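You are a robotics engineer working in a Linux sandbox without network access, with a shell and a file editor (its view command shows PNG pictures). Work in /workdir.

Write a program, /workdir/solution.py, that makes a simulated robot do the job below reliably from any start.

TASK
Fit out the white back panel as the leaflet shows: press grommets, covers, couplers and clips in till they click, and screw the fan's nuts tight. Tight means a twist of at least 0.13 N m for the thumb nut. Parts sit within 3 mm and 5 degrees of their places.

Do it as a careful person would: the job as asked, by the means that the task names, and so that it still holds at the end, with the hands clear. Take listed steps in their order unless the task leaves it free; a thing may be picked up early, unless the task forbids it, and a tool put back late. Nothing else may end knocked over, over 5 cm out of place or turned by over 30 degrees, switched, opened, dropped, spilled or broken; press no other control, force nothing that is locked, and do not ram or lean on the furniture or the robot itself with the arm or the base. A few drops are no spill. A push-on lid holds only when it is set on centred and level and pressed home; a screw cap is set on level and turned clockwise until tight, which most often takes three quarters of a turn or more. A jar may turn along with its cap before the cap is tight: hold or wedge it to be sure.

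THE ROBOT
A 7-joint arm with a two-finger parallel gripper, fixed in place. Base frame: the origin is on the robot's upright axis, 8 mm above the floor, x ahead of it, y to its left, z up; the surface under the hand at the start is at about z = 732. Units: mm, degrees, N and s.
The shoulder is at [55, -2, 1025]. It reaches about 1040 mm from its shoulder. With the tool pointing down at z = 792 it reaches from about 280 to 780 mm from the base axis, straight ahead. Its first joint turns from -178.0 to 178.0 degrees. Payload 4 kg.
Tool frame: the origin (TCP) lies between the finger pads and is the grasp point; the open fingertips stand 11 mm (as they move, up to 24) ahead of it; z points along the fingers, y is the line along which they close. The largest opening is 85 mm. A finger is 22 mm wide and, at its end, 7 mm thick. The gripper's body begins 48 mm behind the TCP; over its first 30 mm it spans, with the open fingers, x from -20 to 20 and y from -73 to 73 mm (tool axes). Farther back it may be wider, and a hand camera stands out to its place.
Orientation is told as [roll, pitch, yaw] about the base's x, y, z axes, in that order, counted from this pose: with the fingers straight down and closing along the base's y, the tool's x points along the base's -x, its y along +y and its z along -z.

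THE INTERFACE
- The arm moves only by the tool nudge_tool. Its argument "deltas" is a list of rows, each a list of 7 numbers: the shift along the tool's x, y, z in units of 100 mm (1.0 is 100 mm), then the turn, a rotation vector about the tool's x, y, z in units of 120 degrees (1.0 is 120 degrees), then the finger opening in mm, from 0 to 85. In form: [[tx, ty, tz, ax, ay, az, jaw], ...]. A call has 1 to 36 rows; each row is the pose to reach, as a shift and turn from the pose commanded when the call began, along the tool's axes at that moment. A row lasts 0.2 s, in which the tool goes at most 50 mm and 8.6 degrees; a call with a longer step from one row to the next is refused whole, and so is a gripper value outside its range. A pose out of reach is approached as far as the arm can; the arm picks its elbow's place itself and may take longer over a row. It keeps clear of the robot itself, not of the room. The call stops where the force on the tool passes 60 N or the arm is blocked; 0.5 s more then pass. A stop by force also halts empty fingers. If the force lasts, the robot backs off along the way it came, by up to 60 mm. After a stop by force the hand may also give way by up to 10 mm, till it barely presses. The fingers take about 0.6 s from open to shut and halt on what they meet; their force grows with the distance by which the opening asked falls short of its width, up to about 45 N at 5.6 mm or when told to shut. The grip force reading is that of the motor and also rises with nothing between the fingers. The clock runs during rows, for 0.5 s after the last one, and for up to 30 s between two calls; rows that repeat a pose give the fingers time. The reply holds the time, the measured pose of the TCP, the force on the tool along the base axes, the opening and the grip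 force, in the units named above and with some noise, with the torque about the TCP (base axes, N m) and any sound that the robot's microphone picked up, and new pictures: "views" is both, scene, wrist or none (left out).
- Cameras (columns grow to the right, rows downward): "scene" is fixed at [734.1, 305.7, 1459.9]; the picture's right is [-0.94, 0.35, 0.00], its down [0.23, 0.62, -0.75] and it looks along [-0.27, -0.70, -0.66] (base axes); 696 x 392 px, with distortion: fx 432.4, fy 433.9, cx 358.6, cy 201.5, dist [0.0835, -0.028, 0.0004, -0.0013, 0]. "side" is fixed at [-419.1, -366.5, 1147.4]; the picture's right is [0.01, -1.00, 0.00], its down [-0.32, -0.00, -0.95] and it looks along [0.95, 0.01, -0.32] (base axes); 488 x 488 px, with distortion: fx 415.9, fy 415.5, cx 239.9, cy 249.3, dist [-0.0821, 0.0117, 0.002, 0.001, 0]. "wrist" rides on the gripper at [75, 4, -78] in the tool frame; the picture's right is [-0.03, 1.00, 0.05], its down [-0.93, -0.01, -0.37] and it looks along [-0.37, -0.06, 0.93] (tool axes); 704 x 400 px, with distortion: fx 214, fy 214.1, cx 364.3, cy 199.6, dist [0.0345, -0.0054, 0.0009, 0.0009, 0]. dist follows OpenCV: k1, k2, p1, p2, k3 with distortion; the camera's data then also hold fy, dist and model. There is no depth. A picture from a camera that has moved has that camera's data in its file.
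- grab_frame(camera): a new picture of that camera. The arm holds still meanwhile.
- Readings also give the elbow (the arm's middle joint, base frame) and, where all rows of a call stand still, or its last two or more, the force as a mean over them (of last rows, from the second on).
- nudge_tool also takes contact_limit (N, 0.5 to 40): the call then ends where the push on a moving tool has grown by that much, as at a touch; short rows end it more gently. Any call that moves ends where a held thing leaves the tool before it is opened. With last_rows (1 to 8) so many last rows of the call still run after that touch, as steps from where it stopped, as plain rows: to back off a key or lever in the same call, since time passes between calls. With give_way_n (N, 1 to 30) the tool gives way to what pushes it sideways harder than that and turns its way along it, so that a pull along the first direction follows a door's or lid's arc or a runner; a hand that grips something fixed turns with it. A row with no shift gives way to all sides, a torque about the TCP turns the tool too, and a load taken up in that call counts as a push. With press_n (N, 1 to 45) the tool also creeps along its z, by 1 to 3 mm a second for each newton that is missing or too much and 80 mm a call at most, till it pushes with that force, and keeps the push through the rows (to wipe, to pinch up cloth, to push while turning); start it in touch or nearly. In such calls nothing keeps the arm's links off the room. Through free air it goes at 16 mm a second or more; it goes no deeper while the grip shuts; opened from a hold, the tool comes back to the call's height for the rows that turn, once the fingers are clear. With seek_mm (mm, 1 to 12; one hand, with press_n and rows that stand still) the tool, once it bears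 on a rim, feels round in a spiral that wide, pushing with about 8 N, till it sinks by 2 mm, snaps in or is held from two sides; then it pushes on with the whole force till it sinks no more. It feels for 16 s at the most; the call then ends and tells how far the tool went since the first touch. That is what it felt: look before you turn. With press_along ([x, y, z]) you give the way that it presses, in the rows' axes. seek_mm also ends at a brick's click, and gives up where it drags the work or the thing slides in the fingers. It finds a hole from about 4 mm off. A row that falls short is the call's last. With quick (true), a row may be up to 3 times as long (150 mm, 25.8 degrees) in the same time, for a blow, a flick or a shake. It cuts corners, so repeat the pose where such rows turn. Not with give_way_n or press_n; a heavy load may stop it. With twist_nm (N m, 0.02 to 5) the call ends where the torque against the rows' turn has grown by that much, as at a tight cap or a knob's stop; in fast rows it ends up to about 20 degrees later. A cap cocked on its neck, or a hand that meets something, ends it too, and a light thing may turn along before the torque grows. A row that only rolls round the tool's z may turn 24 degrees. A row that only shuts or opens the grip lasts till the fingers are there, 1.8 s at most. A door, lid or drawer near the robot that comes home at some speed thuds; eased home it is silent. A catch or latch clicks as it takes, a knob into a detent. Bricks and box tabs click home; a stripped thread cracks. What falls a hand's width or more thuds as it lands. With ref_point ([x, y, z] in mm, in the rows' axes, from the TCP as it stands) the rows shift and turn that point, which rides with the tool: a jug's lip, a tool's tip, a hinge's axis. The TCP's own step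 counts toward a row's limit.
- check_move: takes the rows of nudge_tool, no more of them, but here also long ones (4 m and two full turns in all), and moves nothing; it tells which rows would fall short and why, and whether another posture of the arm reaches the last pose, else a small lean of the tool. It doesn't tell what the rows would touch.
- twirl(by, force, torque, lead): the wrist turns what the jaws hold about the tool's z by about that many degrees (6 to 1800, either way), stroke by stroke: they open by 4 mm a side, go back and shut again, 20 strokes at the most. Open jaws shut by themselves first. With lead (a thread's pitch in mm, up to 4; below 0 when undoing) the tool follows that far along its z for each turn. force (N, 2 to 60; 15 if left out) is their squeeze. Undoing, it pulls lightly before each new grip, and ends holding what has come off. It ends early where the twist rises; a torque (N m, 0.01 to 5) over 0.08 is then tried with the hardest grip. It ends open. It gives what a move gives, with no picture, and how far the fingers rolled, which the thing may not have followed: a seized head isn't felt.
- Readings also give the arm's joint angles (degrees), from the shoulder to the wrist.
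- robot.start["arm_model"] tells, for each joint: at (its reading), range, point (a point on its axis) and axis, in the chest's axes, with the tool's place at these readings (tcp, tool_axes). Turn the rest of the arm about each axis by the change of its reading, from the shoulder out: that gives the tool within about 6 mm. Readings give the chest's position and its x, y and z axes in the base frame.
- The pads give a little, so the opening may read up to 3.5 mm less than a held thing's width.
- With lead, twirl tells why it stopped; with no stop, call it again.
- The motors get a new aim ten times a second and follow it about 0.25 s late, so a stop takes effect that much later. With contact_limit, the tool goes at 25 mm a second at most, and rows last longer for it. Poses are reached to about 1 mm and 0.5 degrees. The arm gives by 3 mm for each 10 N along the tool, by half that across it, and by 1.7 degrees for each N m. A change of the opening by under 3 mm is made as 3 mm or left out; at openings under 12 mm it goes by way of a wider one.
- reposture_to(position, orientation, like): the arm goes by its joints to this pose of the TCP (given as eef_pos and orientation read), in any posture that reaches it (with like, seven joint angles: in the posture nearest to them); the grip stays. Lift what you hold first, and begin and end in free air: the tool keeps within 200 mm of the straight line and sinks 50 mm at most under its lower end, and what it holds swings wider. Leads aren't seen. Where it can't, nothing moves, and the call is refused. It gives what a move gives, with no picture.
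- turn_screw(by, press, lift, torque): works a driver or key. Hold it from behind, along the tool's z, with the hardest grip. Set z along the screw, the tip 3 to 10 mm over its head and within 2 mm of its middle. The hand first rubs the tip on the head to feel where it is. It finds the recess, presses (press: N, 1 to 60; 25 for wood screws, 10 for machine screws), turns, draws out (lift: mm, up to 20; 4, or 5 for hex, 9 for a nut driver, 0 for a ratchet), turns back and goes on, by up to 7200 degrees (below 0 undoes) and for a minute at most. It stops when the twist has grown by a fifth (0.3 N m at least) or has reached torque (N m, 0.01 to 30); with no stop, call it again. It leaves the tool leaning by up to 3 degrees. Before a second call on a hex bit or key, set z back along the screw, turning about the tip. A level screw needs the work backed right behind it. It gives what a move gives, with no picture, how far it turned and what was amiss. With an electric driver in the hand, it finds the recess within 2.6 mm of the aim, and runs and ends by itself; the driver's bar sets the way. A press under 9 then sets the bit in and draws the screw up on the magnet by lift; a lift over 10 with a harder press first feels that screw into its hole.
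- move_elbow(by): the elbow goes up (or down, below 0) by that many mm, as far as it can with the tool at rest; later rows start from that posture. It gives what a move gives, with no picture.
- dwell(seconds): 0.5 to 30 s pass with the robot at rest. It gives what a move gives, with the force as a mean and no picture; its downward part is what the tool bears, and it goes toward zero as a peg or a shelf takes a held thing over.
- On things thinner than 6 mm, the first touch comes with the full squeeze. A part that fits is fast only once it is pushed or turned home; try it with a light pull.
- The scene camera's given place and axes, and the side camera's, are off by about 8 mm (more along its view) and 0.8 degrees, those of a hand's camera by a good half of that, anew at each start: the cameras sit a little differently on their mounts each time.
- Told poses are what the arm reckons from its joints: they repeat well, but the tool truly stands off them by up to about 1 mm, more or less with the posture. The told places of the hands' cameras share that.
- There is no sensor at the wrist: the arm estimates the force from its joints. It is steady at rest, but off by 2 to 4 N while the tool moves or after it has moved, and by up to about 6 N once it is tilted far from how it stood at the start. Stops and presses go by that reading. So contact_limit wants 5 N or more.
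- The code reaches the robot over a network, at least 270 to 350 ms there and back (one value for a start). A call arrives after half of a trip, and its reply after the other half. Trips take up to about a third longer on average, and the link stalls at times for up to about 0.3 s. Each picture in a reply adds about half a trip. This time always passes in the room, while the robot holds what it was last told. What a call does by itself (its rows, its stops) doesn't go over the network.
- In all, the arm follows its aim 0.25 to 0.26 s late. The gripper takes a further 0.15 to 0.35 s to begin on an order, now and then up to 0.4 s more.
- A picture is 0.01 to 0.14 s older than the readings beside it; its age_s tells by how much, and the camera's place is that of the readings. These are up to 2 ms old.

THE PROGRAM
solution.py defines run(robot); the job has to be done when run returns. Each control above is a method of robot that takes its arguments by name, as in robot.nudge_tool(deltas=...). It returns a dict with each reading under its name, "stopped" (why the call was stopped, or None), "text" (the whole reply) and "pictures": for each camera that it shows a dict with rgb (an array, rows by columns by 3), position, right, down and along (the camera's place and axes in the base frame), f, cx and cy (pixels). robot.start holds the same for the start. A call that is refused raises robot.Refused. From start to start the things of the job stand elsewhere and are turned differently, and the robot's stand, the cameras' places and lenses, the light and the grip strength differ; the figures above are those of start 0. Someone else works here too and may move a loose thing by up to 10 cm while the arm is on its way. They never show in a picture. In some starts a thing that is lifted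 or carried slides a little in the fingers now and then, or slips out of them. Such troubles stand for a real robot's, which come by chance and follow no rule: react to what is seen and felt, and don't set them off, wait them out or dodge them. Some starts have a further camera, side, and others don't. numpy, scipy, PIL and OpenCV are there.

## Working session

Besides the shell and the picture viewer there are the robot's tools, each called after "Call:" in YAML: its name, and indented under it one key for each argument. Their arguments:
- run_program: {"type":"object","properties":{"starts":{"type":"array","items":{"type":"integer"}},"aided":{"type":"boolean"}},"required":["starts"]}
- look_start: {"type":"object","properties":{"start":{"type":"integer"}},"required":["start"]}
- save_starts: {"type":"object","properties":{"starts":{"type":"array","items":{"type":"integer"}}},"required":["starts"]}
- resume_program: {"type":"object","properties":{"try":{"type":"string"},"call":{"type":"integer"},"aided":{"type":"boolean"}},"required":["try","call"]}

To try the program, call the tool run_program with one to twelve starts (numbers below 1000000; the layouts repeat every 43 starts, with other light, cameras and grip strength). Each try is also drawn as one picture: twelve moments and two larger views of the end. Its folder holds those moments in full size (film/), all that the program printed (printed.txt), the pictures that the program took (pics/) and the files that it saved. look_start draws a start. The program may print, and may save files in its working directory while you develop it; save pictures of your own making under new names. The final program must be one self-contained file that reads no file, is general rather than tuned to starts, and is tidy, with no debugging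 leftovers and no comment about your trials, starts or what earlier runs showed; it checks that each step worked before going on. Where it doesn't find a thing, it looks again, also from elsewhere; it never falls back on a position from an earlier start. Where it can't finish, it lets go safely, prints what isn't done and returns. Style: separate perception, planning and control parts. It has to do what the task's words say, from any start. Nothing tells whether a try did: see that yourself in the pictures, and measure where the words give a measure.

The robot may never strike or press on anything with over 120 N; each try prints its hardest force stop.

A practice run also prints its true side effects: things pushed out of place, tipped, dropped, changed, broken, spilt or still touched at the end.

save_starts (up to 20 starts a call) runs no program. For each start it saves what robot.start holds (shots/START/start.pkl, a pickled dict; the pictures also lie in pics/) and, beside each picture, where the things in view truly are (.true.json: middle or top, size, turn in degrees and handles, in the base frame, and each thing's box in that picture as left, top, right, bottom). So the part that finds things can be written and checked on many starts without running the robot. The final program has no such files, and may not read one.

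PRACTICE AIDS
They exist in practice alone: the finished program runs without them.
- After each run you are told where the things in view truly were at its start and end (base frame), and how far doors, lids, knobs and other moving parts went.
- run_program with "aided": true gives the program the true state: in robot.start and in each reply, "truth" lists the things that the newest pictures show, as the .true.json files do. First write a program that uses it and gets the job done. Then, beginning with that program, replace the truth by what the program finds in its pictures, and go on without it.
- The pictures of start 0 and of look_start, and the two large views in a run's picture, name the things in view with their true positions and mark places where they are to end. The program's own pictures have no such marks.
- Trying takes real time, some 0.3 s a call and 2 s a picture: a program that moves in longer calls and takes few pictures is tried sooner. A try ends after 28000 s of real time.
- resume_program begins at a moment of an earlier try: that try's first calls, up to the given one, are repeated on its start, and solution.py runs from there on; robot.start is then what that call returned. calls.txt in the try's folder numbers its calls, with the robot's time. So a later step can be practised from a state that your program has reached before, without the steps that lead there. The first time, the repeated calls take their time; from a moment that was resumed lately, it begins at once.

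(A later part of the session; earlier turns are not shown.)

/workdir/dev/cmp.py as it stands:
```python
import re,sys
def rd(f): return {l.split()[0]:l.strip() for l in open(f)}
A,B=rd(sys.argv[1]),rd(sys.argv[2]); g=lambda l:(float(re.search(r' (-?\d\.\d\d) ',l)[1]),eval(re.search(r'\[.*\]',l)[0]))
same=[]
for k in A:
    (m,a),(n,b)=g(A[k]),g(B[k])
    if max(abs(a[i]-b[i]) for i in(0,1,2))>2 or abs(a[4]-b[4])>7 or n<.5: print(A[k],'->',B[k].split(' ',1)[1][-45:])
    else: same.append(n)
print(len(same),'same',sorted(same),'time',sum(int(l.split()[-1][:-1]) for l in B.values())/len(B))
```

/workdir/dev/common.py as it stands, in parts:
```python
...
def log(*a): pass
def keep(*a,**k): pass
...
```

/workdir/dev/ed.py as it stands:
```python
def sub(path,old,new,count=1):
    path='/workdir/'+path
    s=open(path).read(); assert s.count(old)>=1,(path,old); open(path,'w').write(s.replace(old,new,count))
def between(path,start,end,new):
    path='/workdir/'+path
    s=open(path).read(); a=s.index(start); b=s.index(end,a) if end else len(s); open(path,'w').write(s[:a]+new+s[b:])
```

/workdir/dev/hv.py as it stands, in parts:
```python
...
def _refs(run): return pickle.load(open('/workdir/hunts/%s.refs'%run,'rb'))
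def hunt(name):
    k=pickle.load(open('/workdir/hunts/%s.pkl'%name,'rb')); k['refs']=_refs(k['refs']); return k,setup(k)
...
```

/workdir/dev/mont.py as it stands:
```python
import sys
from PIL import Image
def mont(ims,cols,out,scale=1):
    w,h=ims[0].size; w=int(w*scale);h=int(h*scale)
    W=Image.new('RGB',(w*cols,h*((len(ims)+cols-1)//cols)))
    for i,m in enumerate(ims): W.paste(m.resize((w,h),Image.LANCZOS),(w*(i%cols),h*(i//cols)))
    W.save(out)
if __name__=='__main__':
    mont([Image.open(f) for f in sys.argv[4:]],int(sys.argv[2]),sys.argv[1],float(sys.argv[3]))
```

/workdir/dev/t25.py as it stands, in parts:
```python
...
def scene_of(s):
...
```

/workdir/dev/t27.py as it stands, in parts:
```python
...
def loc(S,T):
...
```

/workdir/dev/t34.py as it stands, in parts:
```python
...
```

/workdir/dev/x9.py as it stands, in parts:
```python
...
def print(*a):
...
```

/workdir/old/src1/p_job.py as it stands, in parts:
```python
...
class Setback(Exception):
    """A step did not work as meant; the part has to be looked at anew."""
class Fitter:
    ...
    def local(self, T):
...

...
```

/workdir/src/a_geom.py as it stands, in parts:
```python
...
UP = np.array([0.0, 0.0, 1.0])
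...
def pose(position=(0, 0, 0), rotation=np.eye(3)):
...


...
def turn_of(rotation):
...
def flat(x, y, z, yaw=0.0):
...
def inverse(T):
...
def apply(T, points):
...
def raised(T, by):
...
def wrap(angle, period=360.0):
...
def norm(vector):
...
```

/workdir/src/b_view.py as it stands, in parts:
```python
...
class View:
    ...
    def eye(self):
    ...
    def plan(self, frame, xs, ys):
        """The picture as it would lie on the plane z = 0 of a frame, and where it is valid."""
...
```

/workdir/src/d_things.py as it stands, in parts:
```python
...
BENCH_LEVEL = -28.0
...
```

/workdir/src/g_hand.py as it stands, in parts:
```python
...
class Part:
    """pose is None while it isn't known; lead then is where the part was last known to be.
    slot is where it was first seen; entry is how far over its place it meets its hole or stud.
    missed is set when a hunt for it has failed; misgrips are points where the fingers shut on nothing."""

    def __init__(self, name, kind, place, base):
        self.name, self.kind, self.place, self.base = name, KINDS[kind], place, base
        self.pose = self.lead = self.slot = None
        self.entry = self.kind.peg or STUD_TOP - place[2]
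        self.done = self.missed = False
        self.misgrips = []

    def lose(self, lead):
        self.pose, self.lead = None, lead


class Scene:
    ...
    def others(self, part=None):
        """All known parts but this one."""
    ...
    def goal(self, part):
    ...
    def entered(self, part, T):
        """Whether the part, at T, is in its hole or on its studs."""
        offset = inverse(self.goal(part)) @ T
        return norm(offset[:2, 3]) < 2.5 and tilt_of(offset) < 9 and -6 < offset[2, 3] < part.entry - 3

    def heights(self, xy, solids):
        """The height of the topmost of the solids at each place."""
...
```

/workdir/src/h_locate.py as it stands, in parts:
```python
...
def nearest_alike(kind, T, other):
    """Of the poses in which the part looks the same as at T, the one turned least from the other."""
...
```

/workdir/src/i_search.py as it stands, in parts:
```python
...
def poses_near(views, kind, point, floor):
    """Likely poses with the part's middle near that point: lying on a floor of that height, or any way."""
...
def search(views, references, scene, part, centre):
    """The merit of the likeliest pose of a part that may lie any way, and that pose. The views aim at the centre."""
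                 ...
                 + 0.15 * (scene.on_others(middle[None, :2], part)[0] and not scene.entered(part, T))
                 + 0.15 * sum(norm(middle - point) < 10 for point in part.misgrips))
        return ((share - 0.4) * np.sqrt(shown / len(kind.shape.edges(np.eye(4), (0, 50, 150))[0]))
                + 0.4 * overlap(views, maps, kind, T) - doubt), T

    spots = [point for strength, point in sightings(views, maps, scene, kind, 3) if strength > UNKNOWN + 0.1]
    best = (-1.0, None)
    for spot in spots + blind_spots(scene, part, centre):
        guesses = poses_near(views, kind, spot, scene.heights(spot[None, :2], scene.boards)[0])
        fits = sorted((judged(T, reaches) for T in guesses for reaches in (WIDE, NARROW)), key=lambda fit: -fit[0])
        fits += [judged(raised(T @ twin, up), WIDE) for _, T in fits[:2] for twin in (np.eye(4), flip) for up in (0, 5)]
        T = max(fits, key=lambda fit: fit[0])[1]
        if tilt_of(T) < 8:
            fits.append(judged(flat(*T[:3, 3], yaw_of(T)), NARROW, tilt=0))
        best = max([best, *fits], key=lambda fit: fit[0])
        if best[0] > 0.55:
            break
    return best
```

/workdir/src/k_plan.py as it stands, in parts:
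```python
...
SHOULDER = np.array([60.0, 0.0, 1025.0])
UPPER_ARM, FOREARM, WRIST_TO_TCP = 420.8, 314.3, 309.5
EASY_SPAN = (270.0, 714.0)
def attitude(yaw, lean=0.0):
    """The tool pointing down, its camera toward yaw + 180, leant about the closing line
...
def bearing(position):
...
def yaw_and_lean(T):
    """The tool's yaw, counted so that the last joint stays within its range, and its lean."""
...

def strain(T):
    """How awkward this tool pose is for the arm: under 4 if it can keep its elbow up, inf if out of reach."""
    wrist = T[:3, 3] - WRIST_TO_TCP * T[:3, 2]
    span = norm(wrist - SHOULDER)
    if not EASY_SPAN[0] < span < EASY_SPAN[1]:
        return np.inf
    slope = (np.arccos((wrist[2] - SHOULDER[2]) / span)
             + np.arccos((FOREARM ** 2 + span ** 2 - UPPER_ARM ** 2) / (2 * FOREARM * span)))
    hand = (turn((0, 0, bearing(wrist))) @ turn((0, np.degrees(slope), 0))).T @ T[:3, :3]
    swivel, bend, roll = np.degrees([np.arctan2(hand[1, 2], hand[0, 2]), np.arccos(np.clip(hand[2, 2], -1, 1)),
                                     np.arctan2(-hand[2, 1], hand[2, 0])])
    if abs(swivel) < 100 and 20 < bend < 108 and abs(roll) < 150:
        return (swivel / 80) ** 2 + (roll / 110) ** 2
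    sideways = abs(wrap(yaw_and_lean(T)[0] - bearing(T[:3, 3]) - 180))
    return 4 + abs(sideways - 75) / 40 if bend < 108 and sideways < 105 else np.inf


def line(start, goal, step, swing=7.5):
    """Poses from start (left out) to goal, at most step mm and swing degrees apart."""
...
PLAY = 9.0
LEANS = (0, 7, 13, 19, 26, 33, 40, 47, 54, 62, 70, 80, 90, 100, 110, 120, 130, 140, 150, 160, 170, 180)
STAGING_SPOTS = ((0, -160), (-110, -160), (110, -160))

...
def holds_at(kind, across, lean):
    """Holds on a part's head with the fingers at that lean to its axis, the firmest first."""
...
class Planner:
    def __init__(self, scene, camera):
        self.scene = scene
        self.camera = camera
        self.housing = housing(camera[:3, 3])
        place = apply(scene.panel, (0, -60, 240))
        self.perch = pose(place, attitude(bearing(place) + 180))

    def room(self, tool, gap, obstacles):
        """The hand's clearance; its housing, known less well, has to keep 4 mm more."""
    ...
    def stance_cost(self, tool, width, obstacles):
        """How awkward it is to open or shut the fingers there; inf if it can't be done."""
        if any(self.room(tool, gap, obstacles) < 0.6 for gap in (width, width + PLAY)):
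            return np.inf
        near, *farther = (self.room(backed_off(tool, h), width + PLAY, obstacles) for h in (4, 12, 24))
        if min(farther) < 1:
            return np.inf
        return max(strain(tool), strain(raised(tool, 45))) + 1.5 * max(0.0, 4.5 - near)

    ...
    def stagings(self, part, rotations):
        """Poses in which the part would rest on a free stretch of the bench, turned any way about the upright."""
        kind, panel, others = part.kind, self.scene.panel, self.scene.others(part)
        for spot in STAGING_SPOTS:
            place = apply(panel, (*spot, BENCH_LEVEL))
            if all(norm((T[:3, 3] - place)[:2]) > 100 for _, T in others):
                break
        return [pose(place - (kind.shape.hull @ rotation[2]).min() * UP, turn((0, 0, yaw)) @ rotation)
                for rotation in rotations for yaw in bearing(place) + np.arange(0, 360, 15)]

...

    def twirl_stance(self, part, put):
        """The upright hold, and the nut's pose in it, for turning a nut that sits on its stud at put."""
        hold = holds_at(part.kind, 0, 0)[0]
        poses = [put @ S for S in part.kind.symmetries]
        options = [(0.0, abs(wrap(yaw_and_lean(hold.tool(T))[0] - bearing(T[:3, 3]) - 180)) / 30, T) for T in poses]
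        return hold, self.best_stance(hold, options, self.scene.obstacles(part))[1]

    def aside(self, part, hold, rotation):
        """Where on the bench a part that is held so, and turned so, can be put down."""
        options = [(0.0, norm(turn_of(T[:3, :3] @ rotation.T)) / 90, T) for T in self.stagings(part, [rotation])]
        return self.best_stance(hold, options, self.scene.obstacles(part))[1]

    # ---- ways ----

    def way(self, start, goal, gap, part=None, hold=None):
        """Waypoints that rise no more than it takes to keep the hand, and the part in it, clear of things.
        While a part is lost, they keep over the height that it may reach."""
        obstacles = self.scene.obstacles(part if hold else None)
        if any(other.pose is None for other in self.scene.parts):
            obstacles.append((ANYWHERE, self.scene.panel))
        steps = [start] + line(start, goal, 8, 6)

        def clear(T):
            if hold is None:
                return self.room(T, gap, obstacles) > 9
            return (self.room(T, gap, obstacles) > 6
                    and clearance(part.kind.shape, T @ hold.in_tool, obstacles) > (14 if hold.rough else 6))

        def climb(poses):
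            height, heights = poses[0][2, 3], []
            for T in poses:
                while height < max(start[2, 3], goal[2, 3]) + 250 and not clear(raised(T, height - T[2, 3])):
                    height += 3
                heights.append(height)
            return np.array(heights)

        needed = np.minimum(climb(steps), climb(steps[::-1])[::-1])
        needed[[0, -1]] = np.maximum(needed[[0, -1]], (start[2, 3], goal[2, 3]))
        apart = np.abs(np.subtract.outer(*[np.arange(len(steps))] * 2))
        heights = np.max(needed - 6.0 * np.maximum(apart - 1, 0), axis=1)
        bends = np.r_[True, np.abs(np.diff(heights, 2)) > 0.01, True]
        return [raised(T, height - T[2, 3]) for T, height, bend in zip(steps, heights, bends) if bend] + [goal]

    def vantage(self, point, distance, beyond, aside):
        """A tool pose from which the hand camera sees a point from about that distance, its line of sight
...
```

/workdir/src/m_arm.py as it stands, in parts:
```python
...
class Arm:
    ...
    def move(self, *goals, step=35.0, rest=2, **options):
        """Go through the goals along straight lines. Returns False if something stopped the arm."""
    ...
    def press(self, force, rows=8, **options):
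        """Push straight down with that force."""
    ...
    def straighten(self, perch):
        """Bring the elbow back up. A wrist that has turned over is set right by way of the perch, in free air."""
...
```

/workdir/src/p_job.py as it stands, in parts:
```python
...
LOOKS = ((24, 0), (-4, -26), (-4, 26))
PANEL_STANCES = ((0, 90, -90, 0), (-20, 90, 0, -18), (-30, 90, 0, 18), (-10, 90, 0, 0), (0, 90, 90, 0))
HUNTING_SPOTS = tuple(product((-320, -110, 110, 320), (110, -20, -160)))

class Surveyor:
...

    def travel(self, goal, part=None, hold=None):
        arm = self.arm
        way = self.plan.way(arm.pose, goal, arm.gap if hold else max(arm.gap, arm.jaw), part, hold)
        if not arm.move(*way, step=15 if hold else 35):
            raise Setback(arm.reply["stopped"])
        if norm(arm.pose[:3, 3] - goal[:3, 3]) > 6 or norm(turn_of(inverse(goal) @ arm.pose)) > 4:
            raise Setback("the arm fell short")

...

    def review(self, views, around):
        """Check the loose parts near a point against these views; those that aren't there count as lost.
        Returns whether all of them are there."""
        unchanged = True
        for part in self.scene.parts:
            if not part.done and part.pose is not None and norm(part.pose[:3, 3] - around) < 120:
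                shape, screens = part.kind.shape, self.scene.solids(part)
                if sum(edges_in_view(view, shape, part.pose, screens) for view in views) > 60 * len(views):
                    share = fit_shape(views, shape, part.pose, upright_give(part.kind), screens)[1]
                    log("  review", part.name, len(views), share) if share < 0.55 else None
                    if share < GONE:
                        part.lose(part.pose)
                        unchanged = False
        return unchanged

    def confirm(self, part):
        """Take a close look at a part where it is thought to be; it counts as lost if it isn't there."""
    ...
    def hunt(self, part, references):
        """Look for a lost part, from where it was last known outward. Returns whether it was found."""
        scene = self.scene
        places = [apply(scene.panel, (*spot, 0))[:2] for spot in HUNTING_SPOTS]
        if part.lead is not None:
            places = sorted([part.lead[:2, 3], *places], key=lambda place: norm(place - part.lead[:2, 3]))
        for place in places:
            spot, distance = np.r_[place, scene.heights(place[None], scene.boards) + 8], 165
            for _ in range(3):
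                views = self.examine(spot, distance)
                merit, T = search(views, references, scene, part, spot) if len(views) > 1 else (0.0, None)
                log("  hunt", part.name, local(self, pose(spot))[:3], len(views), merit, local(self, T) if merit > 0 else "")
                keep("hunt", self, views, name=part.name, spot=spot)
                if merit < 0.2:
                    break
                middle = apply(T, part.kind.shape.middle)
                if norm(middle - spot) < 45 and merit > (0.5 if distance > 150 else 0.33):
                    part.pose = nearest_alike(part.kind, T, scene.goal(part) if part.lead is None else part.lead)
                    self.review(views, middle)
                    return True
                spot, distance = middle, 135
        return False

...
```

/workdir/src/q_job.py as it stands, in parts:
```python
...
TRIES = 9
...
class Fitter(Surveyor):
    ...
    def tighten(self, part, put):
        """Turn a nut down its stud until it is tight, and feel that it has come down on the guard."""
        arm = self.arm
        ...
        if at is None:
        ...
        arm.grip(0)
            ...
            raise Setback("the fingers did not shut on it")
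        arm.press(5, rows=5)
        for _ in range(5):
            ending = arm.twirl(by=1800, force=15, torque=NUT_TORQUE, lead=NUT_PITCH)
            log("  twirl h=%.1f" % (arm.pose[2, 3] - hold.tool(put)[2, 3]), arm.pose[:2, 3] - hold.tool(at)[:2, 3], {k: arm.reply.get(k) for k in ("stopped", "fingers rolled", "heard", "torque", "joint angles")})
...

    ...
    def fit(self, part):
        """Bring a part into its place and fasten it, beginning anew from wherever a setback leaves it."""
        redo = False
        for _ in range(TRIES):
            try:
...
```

```bash
cd /workdir/dev && export OMP_NUM_THREADS=1 OPENBLAS_NUM_THREADS=1; cat t25.py | head -30; python3 - <<'E'
from common import *
for r in range(280,700,40):
    print(r,' '.join('%d:%.1f'%(lean,min(strain(pose((60+r,0,760),attitude(y,lean))) for y in range(0,360,15))) for lean in (-40,-26,0,26,40,47,54,62)))
E
```

```text
from common import *
import time
NAMES={'large grommet cover':'large cover','small grommet cover':'small cover','cable clip':'clip','cooling fan':'fan','fan guard':'guard','thumb nut':'nut'}
def truth(s):
    th={}
    for k in range(s,200,43):
        if k!=s and len(th)>=15: break
        cur={}
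        for f in glob.glob(f'/workdir/shots/{k}/pics/*.true.json'):
            for t in json.load(open(f))['things']: cur[(t['name'],tuple(t['centre']))]=t
        if len(cur)>len(th): th=cur
    return list(th.values())
def scene_of(s):
    th=truth(s); P=[t for t in th if t['name']=='back panel']
    if P: P=P[0]; panel=flat(*P['centre'][:2],P['foot_top_z'][0]+12,P['yaw'])
    else:
        n=[t for t in th if t['name']=='network coupler'][0]; panel=flat(*n['centre'],n['yaw'])@flat(285,95,12)
    S=Scene(panel)
    for t in th:
        k=NAMES.get(t['name'],t['name'])
        for p in S.parts:
            if p.kind.name==k and p.pose is None:
                z=round((t['foot_top_z'][0]+p.kind.peg-panel[2,3]+12)/3)*3-12+panel[2,3]
                p.pose=p.slot=nearest_alike(p.kind,flat(*t['centre'][:2],z,t['yaw']),S.goal(p)); break
    cam=pose((78,2,-78),Rotation.from_matrix(np.column_stack([[-0.03,1,.05],[-.93,-.01,-.37],[-.37,-.06,.93]])).as_matrix())
    return S,Planner(S,cam)
if __name__=='__main__':
  for s in [int(a) for a in sys.argv[1:]]:
    S,P=scene_of(s); out=[]; t=time.time()
    for p in S.parts:
280 -40:0.0 -26:0.0 0:4.0 26:4.0 40:4.0 47:4.0 54:4.0 62:4.0
320 -40:0.0 -26:0.0 0:4.0 26:4.0 40:4.0 47:4.0 54:4.0 62:4.0
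360 -40:0.0 -26:0.0 0:0.0 26:2.1 40:4.0 47:4.0 54:4.0 62:4.0
400 -40:0.0 -26:0.0 0:0.0 26:1.9 40:4.0 47:4.0 54:4.0 62:4.0
440 -40:0.0 -26:0.0 0:0.0 26:1.8 40:2.2 47:4.0 54:4.0 62:4.0
480 -40:0.0 -26:0.0 0:0.0 26:1.6 40:1.9 47:2.0 54:2.1 62:2.0
520 -40:0.1 -26:0.0 0:0.0 26:1.5 40:1.8 47:1.9 54:1.9 62:2.0
560 -40:0.2 -26:0.0 0:0.0 26:1.3 40:1.7 47:1.8 54:1.8 62:1.9
600 -40:0.4 -26:0.1 0:0.0 26:1.1 40:1.6 47:1.6 54:1.7 62:1.9
640 -40:0.5 -26:0.4 0:0.0 26:0.8 40:1.5 47:1.6 54:1.7 62:1.8
680 -40:0.6 -26:0.5 0:0.0 26:0.5 40:1.3 47:1.6 54:1.8 62:1.9
```

```bash
cd /workdir/dev && export OMP_NUM_THREADS=1 OPENBLAS_NUM_THREADS=1; python3 - <<'E'
from ed import *
K='src/k_plan.py'
sub(K,'STAGING_SPOTS = ((0, -160), (-110, -160), (110, -160))','STAGING_SPOTS = ((0, -160), (-110, -160), (110, -160), (-225, -180), (225, -180), (-340, -180), (340, -180))\nEASIEST_RADIUS = 510.0')
between(K,'        kind, panel, others = part.kind, self.scene.panel, self.scene.others(part)','        return [pose(place - (kind.shape.hull','''        kind, others = part.kind, self.scene.others(part)
        place = min((apply(self.scene.panel, (*spot, BENCH_LEVEL)) for spot in STAGING_SPOTS),
                    key=lambda place: (any(norm((T[:3, 3] - place)[:2]) < 80 for _, T in others),
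                                       abs(norm((place - SHOULDER)[:2]) - EASIEST_RADIUS)))
''')
sub(K,'''        self.perch = pose(place, attitude(bearing(place) + 180))
''','''        self.perch = pose(place, attitude(bearing(place) + 180))
        self.unreached = []
''')
sub(K,'''        return max(strain(tool), strain(raised(tool, 45))) + 1.5 * max(0.0, 4.5 - near)''','''        failures = sum(norm(T[:3, 3] - tool[:3, 3]) < 80 and norm(turn_of(inverse(T) @ tool)) < 25 for T in self.unreached)
        return max(strain(tool), strain(raised(tool, 45))) + 1.5 * max(0.0, 4.5 - near) + 10 * failures''')
between(K,'    def twirl_stance(','    def aside(','''    def twirl_stance(self, part, put):
        """The upright hold, and the nut's pose in it, for turning a nut that sits on its stud at put.
        A stroke is half a turn; it has to be clear of things, and should lie in the middle of the wrist's range."""
        hold, obstacles = holds_at(part.kind, 0, 0)[0], self.scene.obstacles(part)
        for T in sorted((put @ S for S in part.kind.symmetries),
                        key=lambda T: abs(wrap(yaw_and_lean(hold.tool(T))[0] - bearing(T[:3, 3]) - 265))):
            stroke = [hold.tool(T @ flat(0, 0, 0, -angle)) for angle in range(0, 181, 20)]
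            if all(self.room(tool, hold.width + PLAY, obstacles) > 0.6 for tool in stroke):
                return hold, T
        return hold, None

''')
between(K,'    def way(self','        obstacles = self.scene.obstacles(part if hold else None)','''    def way(self, start, goal, gap, part=None, hold=None):
        """Waypoints from start to goal. Where the wrist would pass too near the shoulder, the hand turns upright."""
        stops = [start, goal]
        if min(norm(wrist_of(T) - SHOULDER) for T in line(start, goal, 20)) < EASY_SPAN[0] - 10:
            stops[1:1] = [pose(T[:3, 3] + 70 * UP, attitude(yaw_and_lean(T)[0])) for T in stops]
        return [T for ends in zip(stops, stops[1:]) for T in self.leg(*ends, gap, part, hold)]

    def leg(self, start, goal, gap, part, hold):
        """Waypoints that rise no more than it takes to keep the hand, and the part in it, clear of things.
        While a part is lost, they keep over the height that it may reach."""
''')
sub(K,'''def strain(T):''','''def wrist_of(T):
    return T[:3, 3] - WRIST_TO_TCP * T[:3, 2]


def strain(T):''')
sub(K,'''    wrist = T[:3, 3] - WRIST_TO_TCP * T[:3, 2]
    span''','''    wrist = wrist_of(T)
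    span''')
P='src/p_job.py'
between(P,'    def travel(','    def review(','''    def approach(self, goal, part=None, hold=None):
        """Go toward the goal by a clear way. Returns whether the arm got there."""
        arm = self.arm
        way = self.plan.way(arm.pose, goal, arm.gap if hold else max(arm.gap, arm.jaw), part, hold)
        if not arm.move(*way, step=15 if hold else 35):
            raise Setback(arm.reply["stopped"])
        return norm(arm.pose[:3, 3] - goal[:3, 3]) < 6 and norm(turn_of(inverse(goal) @ arm.pose)) < 4

    def travel(self, goal, part=None, hold=None):
        if not self.approach(goal, part, hold):
            self.plan.unreached.append(goal)
            raise Setback("the arm fell short")

    def examine(self, point, distance, looks=LOOKS):
        """Pictures of a point from several sides."""
        views = []
        for look in looks:
            tool = self.plan.vantage(point, distance, *look)
            if tool is not None:
                self.arm.straighten(self.plan.perch)
                self.arm.jaw = 85.0
                self.approach(tool)
                views.append(self.arm.look())
        return views

''')
between(P,'    def hunt(',None,'''    def hunt(self, part):
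        """Look for a lost part, from where it was last known outward, and closer at whatever may be it.
        Returns the first sure sighting, else the best fair one, as its pose (or None) and the views of it."""
        scene = self.scene
        places = [apply(scene.panel, (*spot, 0))[:2] for spot in HUNTING_SPOTS]
        if part.lead is not None:
            places = sorted([part.lead[:2, 3], *places], key=lambda place: norm(place - part.lead[:2, 3]))
        best = (FAIR_MERIT, None, [])
        for place in places:
            spot = np.r_[place, scene.heights(place[None], scene.boards) + 8]
            for distance, enough in CLOSING_IN:
                views = self.examine(spot, distance)
                if len(views) < 2:
                    break
                merit, T = search(views, self.references, scene, part, spot)
                if merit < enough:
                    merit, T = max((merit, T), search(views, [], scene, part, spot), key=lambda fit: fit[0])
                log("  hunt", part.name, local(self, pose(spot))[:3], len(views), merit, local(self, T) if merit > 0 else "")
                keep("hunt", self, views, name=part.name, spot=spot)
                if merit < FAINT_MERIT:
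                    break
                aim, spot = spot, apply(T, part.kind.shape.middle)
                if norm(spot - aim) < 45:
                    if merit > enough:
                        return T, views
                    best = max(best, (merit, T, views), key=lambda sighting: sighting[0])
        return best[1:]

    def find(self, part):
        T, views = self.hunt(part)
        part.missed = T is None
        if T is not None:
            part.pose = nearest_alike(part.kind, T, self.scene.goal(part) if part.lead is None else part.lead)
            if part.slot is None:
                part.slot = part.pose
                for view in self.references:
                    view.screens.append((part.kind.shape, part.pose))
            self.review(views, part.pose[:3, 3])

    def locate(self, part):
        """Make sure of where this part is, and of where any lost ones are, since they may be in the way."""
        if part.pose is not None:
            self.confirm(part)
        for lost in (part, *self.scene.parts):
            if lost.pose is None and not lost.missed:
                self.find(lost)
        if part.pose is None:
            raise Setback("it can't be found")
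''')
sub(P,'HUNTING_SPOTS =','CLOSING_IN = ((165, 0.56), (135, 0.45), (150, 0.42))\nFAINT_MERIT, FAIR_MERIT = 0.26, 0.33\nHUNTING_SPOTS =')
sub('src/q_job.py','''        redo = False
        for _ in range(TRIES):''','''        redo = part.missed = False
        for _ in range(TRIES):''')
sub('src/q_job.py','''        arm.press(5, rows=5)
''','''        arm.press(5, rows=5)
        part.threaded = True
''')
sub('src/g_hand.py','self.done = self.missed = False','self.done = self.missed = self.threaded = False')
sub('src/g_hand.py','''        offset = inverse(self.goal(part)) @ T
''','''        offset = inverse(self.goal(part)) @ T
        if part.threaded:
            return norm(apply(offset, part.kind.shape.middle)[:2]) < 9
''')
sub('src/g_hand.py','''missed is set when a hunt for it has failed; misgrips are points where the fingers shut on nothing."""''','''missed is set when a hunt for it has failed, threaded when it has been turned on its stud;
    misgrips are points where the fingers shut on nothing."""''')
sub('src/i_search.py','''        guesses = poses_near(views, kind, spot, scene.heights(spot[None, :2], scene.boards)[0])
''','''        floor, top = (scene.heights(spot[None, :2], scene.boards + more)[0] for more in ([], scene.others(part)))
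        guesses = poses_near(views, kind, spot, top if top < spot[2] else floor)
''')
E
cat > t36.py <<'E'
# false merits
from hv import *
good=set(open('/workdir/hunts/all.txt').read().split())
names=[os.path.basename(f)[:-4] for f in sorted(glob.glob('/workdir/hunts/*_[0-9][0-9][0-9][0-9].pkl'))]
names=[n for n in names if n not in good][::3]
for n in names[int(sys.argv[1])::2]:
    k,(S,refs,views,part,c)=hunt(n); t=time.time()
    r=[search(views,x,S,part,c) for x in (refs,[])]
    print(n[1:3]+n[9:],part.name[:7],*['%.2f %s'%(m,T is not None and [round(x) for x in loc(S,T)]) for m,T in r],'%.0fs'%(time.time()-t),flush=True)
E
python3 - <<'E'
from t25 import *
for s in (0,1,3,9,18):
    S,P=scene_of(s)
    for p in S.parts: p.pose=S.goal(p)
    for p in S.parts[-2:]:
        h,T=P.twirl_stance(p,S.goal(p)); print(s,p.name,T is not None and (round(wrap(yaw_and_lean(h.tool(T))[0]-bearing(T[:3,3])-180)),round(strain(h.tool(T)),1)),end='; ')
    st=P.stagings(p,[np.eye(3)])[0]; print((inverse(S.panel)@st)[:2,3],norm((st[:3,3]-SHOULDER)[:2]))
E
python3 t36.py 0 > o1.txt 2>&1 & python3 t36.py 1 > o2.txt 2>&1; wait; sort o1.txt o2.txt
```

```text
0 nut 1 (92, np.float64(0.7)); 0 nut 2 (80, np.float64(0.5)); [-225. -180.] 508.4084382450714
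1 nut 1 (91, np.float64(0.7)); 1 nut 2 (80, np.float64(0.5)); [-340. -180.] 485.1576606445441
3 nut 1 (83, np.float64(0.6)); 3 nut 2 (86, np.float64(0.6)); [ 225. -180.] 491.23792171973554
9 nut 1 (89, np.float64(0.7)); 9 nut 2 (92, np.float64(0.7)); [-340. -180.] 498.3168099936243
18 nut 1 (89, np.float64(0.7)); 18 nut 2 (91, np.float64(0.7)); [-340. -180.] 507.6815773739049
1310_0354 guard -0.23 [-1, -168, -3, -11, 89] 0.16 [20, -99, -1, 0, 89] 37s
1310_0376 guard -1.00 False 0.55 [131, -103, -4, 0, 81] 15s
1310_0396 guard 0.36 [200, 24, -2, -90, 88] 0.38 [192, 51, 3, -90, 92] 35s
13202_0237 clip 1 0.19 [302, -267, -16, -90, 88] 0.33 [205, -130, -21, 171, 0] 75s
13206_0330 nut 1 0.98 [251, 42, -11, 61, 0] 0.98 [251, 42, -11, 61, 0] 12s
13206_0350 nut 1 -1.00 False 0.23 [-185, -49, -17, -90, 41] 16s
13206_0371 nut 1 -1.00 False 0.17 [-187, 56, -4, -89, 90] 16s
13206_0391 nut 1 -1.00 False -1.00 False 4s
1330_0358 guard -1.00 False -1.00 False 5s
1330_0378 guard -1.00 False 0.11 [-122, -100, 6, -179, 87] 16s
1330_0396 guard -0.17 [323, 73, 17, 105, 90] -0.17 [323, 73, 17, 105, 90] 25s
1330_0414 guard -0.23 [4, -170, -2, 174, 90] -0.22 [4, -170, -2, 174, 90] 26s
1330_0433 guard -1.00 False -1.00 False 4s
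1330_0453 guard -1.00 False 0.31 [-191, 31, -3, 90, 89] 27s
1330_0471 guard -0.22 [2, -180, -3, 176, 92] -0.22 [2, -180, -3, 176, 92] 27s
1330_0489 guard 0.06 [306, -270, -4, 0, 89] -1.00 False 15s
1330_0510 guard -1.00 False 0.29 [200, 5, -1, -90, 89] 26s
1330_0528 guard -1.00 False -1.00 False 4s
1330_0546 guard -1.00 False -1.00 False 5s
1330_0565 guard -1.00 False 0.29 [-96, -101, 6, 180, 86] 25s
1330_0583 guard -0.19 [325, 68, 14, 104, 90] -0.19 [325, 68, 14, 104, 90] 24s
15301_0037 clip 3 -1.00 False 0.15 [-188, 52, -14, 0, 93] 31s
15301_0055 clip 3 -1.00 False 0.25 [80, 22, 6, -42, 72] 31s
15301_0073 clip 3 0.23 [204, -263, -17, -93, 73] 0.70 [286, -96, -13, -179, 0] 39s
15301_0091 clip 3 0.24 [494, -49, -20, -91, 59] 0.28 [494, -49, -20, -88, 59] 57s
15301_0118 clip 3 0.21 [-180, -272, -20, 45, 56] 0.22 [-184, -59, -17, -2, 91] 54s
15301_0136 clip 3 0.08 [-149, -270, -17, 9, 93] 0.02 [-74, -97, -14, -90, 94] 47s
15301_0154 clip 3 0.02 [209, -262, -16, 8, 60] -0.02 [121, -102, -18, -180, 0] 28s
15301_0172 clip 3 0.18 [498, 20, -19, -166, 60] 0.13 [484, -37, -15, -179, 88] 55s
15301_0190 clip 3 -1.00 False 0.17 [-187, 62, -15, 0, 87] 31s
15301_0208 clip 3 -1.00 False 0.25 [80, 28, 6, 99, 74] 31s
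15301_0232 clip 3 -1.00 False 0.14 [80, 30, 7, -117, 70] 29s
15302_0207 aerial  -0.06 [155, -272, -14, 5, 129] -1.00 False 9s
15302_0226 aerial  -1.00 False 0.12 [83, 20, 10, -90, 73] 19s
15302_1029 nut 2 0.45 [22, -154, -20, -85, 88] 0.45 [22, -154, -20, -85, 88] 29s
```

```bash
cd /workdir/dev && export OMP_NUM_THREADS=1 OPENBLAS_NUM_THREADS=1; python3 - <<'E'
from ed import *
P='src/p_job.py'
sub(P,'        for place in places:\n            spot = np.r_','        for references, place in product((self.references, []), places):\n            spot = np.r_')
between(P,'                merit, T = search(views, self.references','                log("  hunt"','                merit, T = search(views, references, scene, part, spot)\n')
sub(P,'''at whatever may be it.
''','''at whatever may be it;
        then once more without the references, which may show it already.
''')
sub(P,'((165, 0.56), (135, 0.45), (150, 0.42))','((165, 0.58), (135, 0.48), (150, 0.45))')
E
cat t26.py | head -30; python3 t26.py 1 > o1.txt 2>&1 & python3 t26.py 2 > o2.txt 2>&1; wait; cat o1.txt o2.txt | cut -c1-150 | tail -40
```

```text
from t25 import *
rng=np.random.default_rng(int(sys.argv[1])); n=0; bad=0
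t0=time.time()
while time.time()-t0<150:
    s=int(rng.integers(43)); S,P=scene_of(s)
    if s==6: continue
    S.leaflet=S.leaflet_at(rng.uniform(105,195),0)
    p=S.parts[rng.integers(14) if len(sys.argv)<3 else int(sys.argv[2])]
    for q in S.parts[:rng.integers(S.parts.index(p)+1)]: q.pose=S.goal(q); q.done=True
    a=rng.uniform(0,6.283); r=rng.uniform(40,100)
    xy=p.pose[:2,3]+r*np.array([np.cos(a),np.sin(a)])
    hs=S.heights(xy+np.array([(0,0),(6,0),(-6,0),(0,6),(0,-6)]),S.boards)
    if np.ptp(hs)>.5: continue
    p.pose=nearest_alike(p.kind,flat(*xy,hs[0]+p.kind.peg,rng.uniform(0,360)),S.goal(p))
    if clearance(p.kind.shape,raised(p.pose,.5),S.obstacles(p))<0.3: continue
    n+=1; t=time.time()
    v=[P.vantage(p.pose[:3,3],165,*l) is not None for l in LOOKS]
    m=P.transfer(p)
    if m is None or sum(v)<3 or m.cost>14:
        D=inverse(S.panel)@p.pose
        print(s,p.name,D[:3,3].round(),round(yaw_of(D)),'r=%.0f'%norm(p.pose[:2,3]-SHOULDER[:2]),'leaf %.0f'%(inverse(S.panel)@S.leaflet[1])[1,3],'near %.0f'%clearance(p.kind.shape,p.pose,S.others(p)),'views',sum(v),
              'NONE' if m is None else '%.0f%s%s yaw/lean %.0f %.0f'%(m.cost,'S'*(not m.final),'R'*m.hold.rough,wrap(yaw_and_lean(m.hold.tool(p.pose))[0]-bearing(p.pose[:3,3])-180),yaw_and_lean(m.hold.tool(p.pose))[1]),flush=True)
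print('n',n)
32 guard [385. 127. -28.] -36 r=789 leaf 114 near 15 views 3 NONE
20 guard [398. 103. -28.] -1 r=852 leaf 119 near 15 views 3 19SR yaw/lean 16 36
n 560
20 guard [406.  55. -28.] -13 r=819 leaf 161 near 15 views 3 20SR yaw/lean -41 36
9 guard [422.  98. -28.] -34 r=878 leaf 149 near 15 views 3 16 yaw/lean 2 33
n 484
```

```bash
cd /workdir && ls src dev && wc -l src/*.py && cat dev/build.sh
```

```text
dev:
a.png
b.png
base.txt
build.sh
cmp.py
common.py
drops.py
ed.py
ev.sh
found3.pkl
found8.pkl
hv.py
lay.py
mont.py
new.txt
o1.txt
o2.txt
rec.py
strip.py
t1.py
t10.py
t11.py
t12.py
t13.py
t14.py
t15.py
t16.py
t17.py
t18.py
t19.py
t2.py
t20.py
t21.py
t22.py
t23.py
t24.py
t25.py
t26.py
t27.py
t28.py
t29.py
t3.py
t30.py
t31.py
t32.py
t33.py
t34.py
t35.py
t36.py
t4.py
t5.py
t6.py
t7.py
t8.py
t9.py
x3.py
x4.py
x5.py
x6.py
x7.py
x8.py
x9.py
xbase.py
xdev.py
xfull.py

src:
a_geom.py
b_view.py
c_shapes.py
d_things.py
e_fit.py
f_panel.py
g_hand.py
h_locate.py
i_search.py
k_plan.py
m_arm.py
p_job.py
q_job.py
z_run.py
   71 src/a_geom.py
   73 src/b_view.py
  150 src/c_shapes.py
   89 src/d_things.py
  150 src/e_fit.py
   95 src/f_panel.py
  100 src/g_hand.py
   85 src/h_locate.py
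  201 src/i_search.py
  333 src/k_plan.py
  111 src/m_arm.py
  178 src/p_job.py
  281 src/q_job.py
   12 src/z_run.py
 1929 total
#!/bin/bash
# usage: build.sh experiment.py  -> library + experiment ; build.sh -> final (dev log calls stripped)
cd /workdir
if [ -n "$1" ]; then cat src/[a-y]_*.py "$@" > solution.py; else python3 dev/strip.py; fi
python3 -m py_compile solution.py
```

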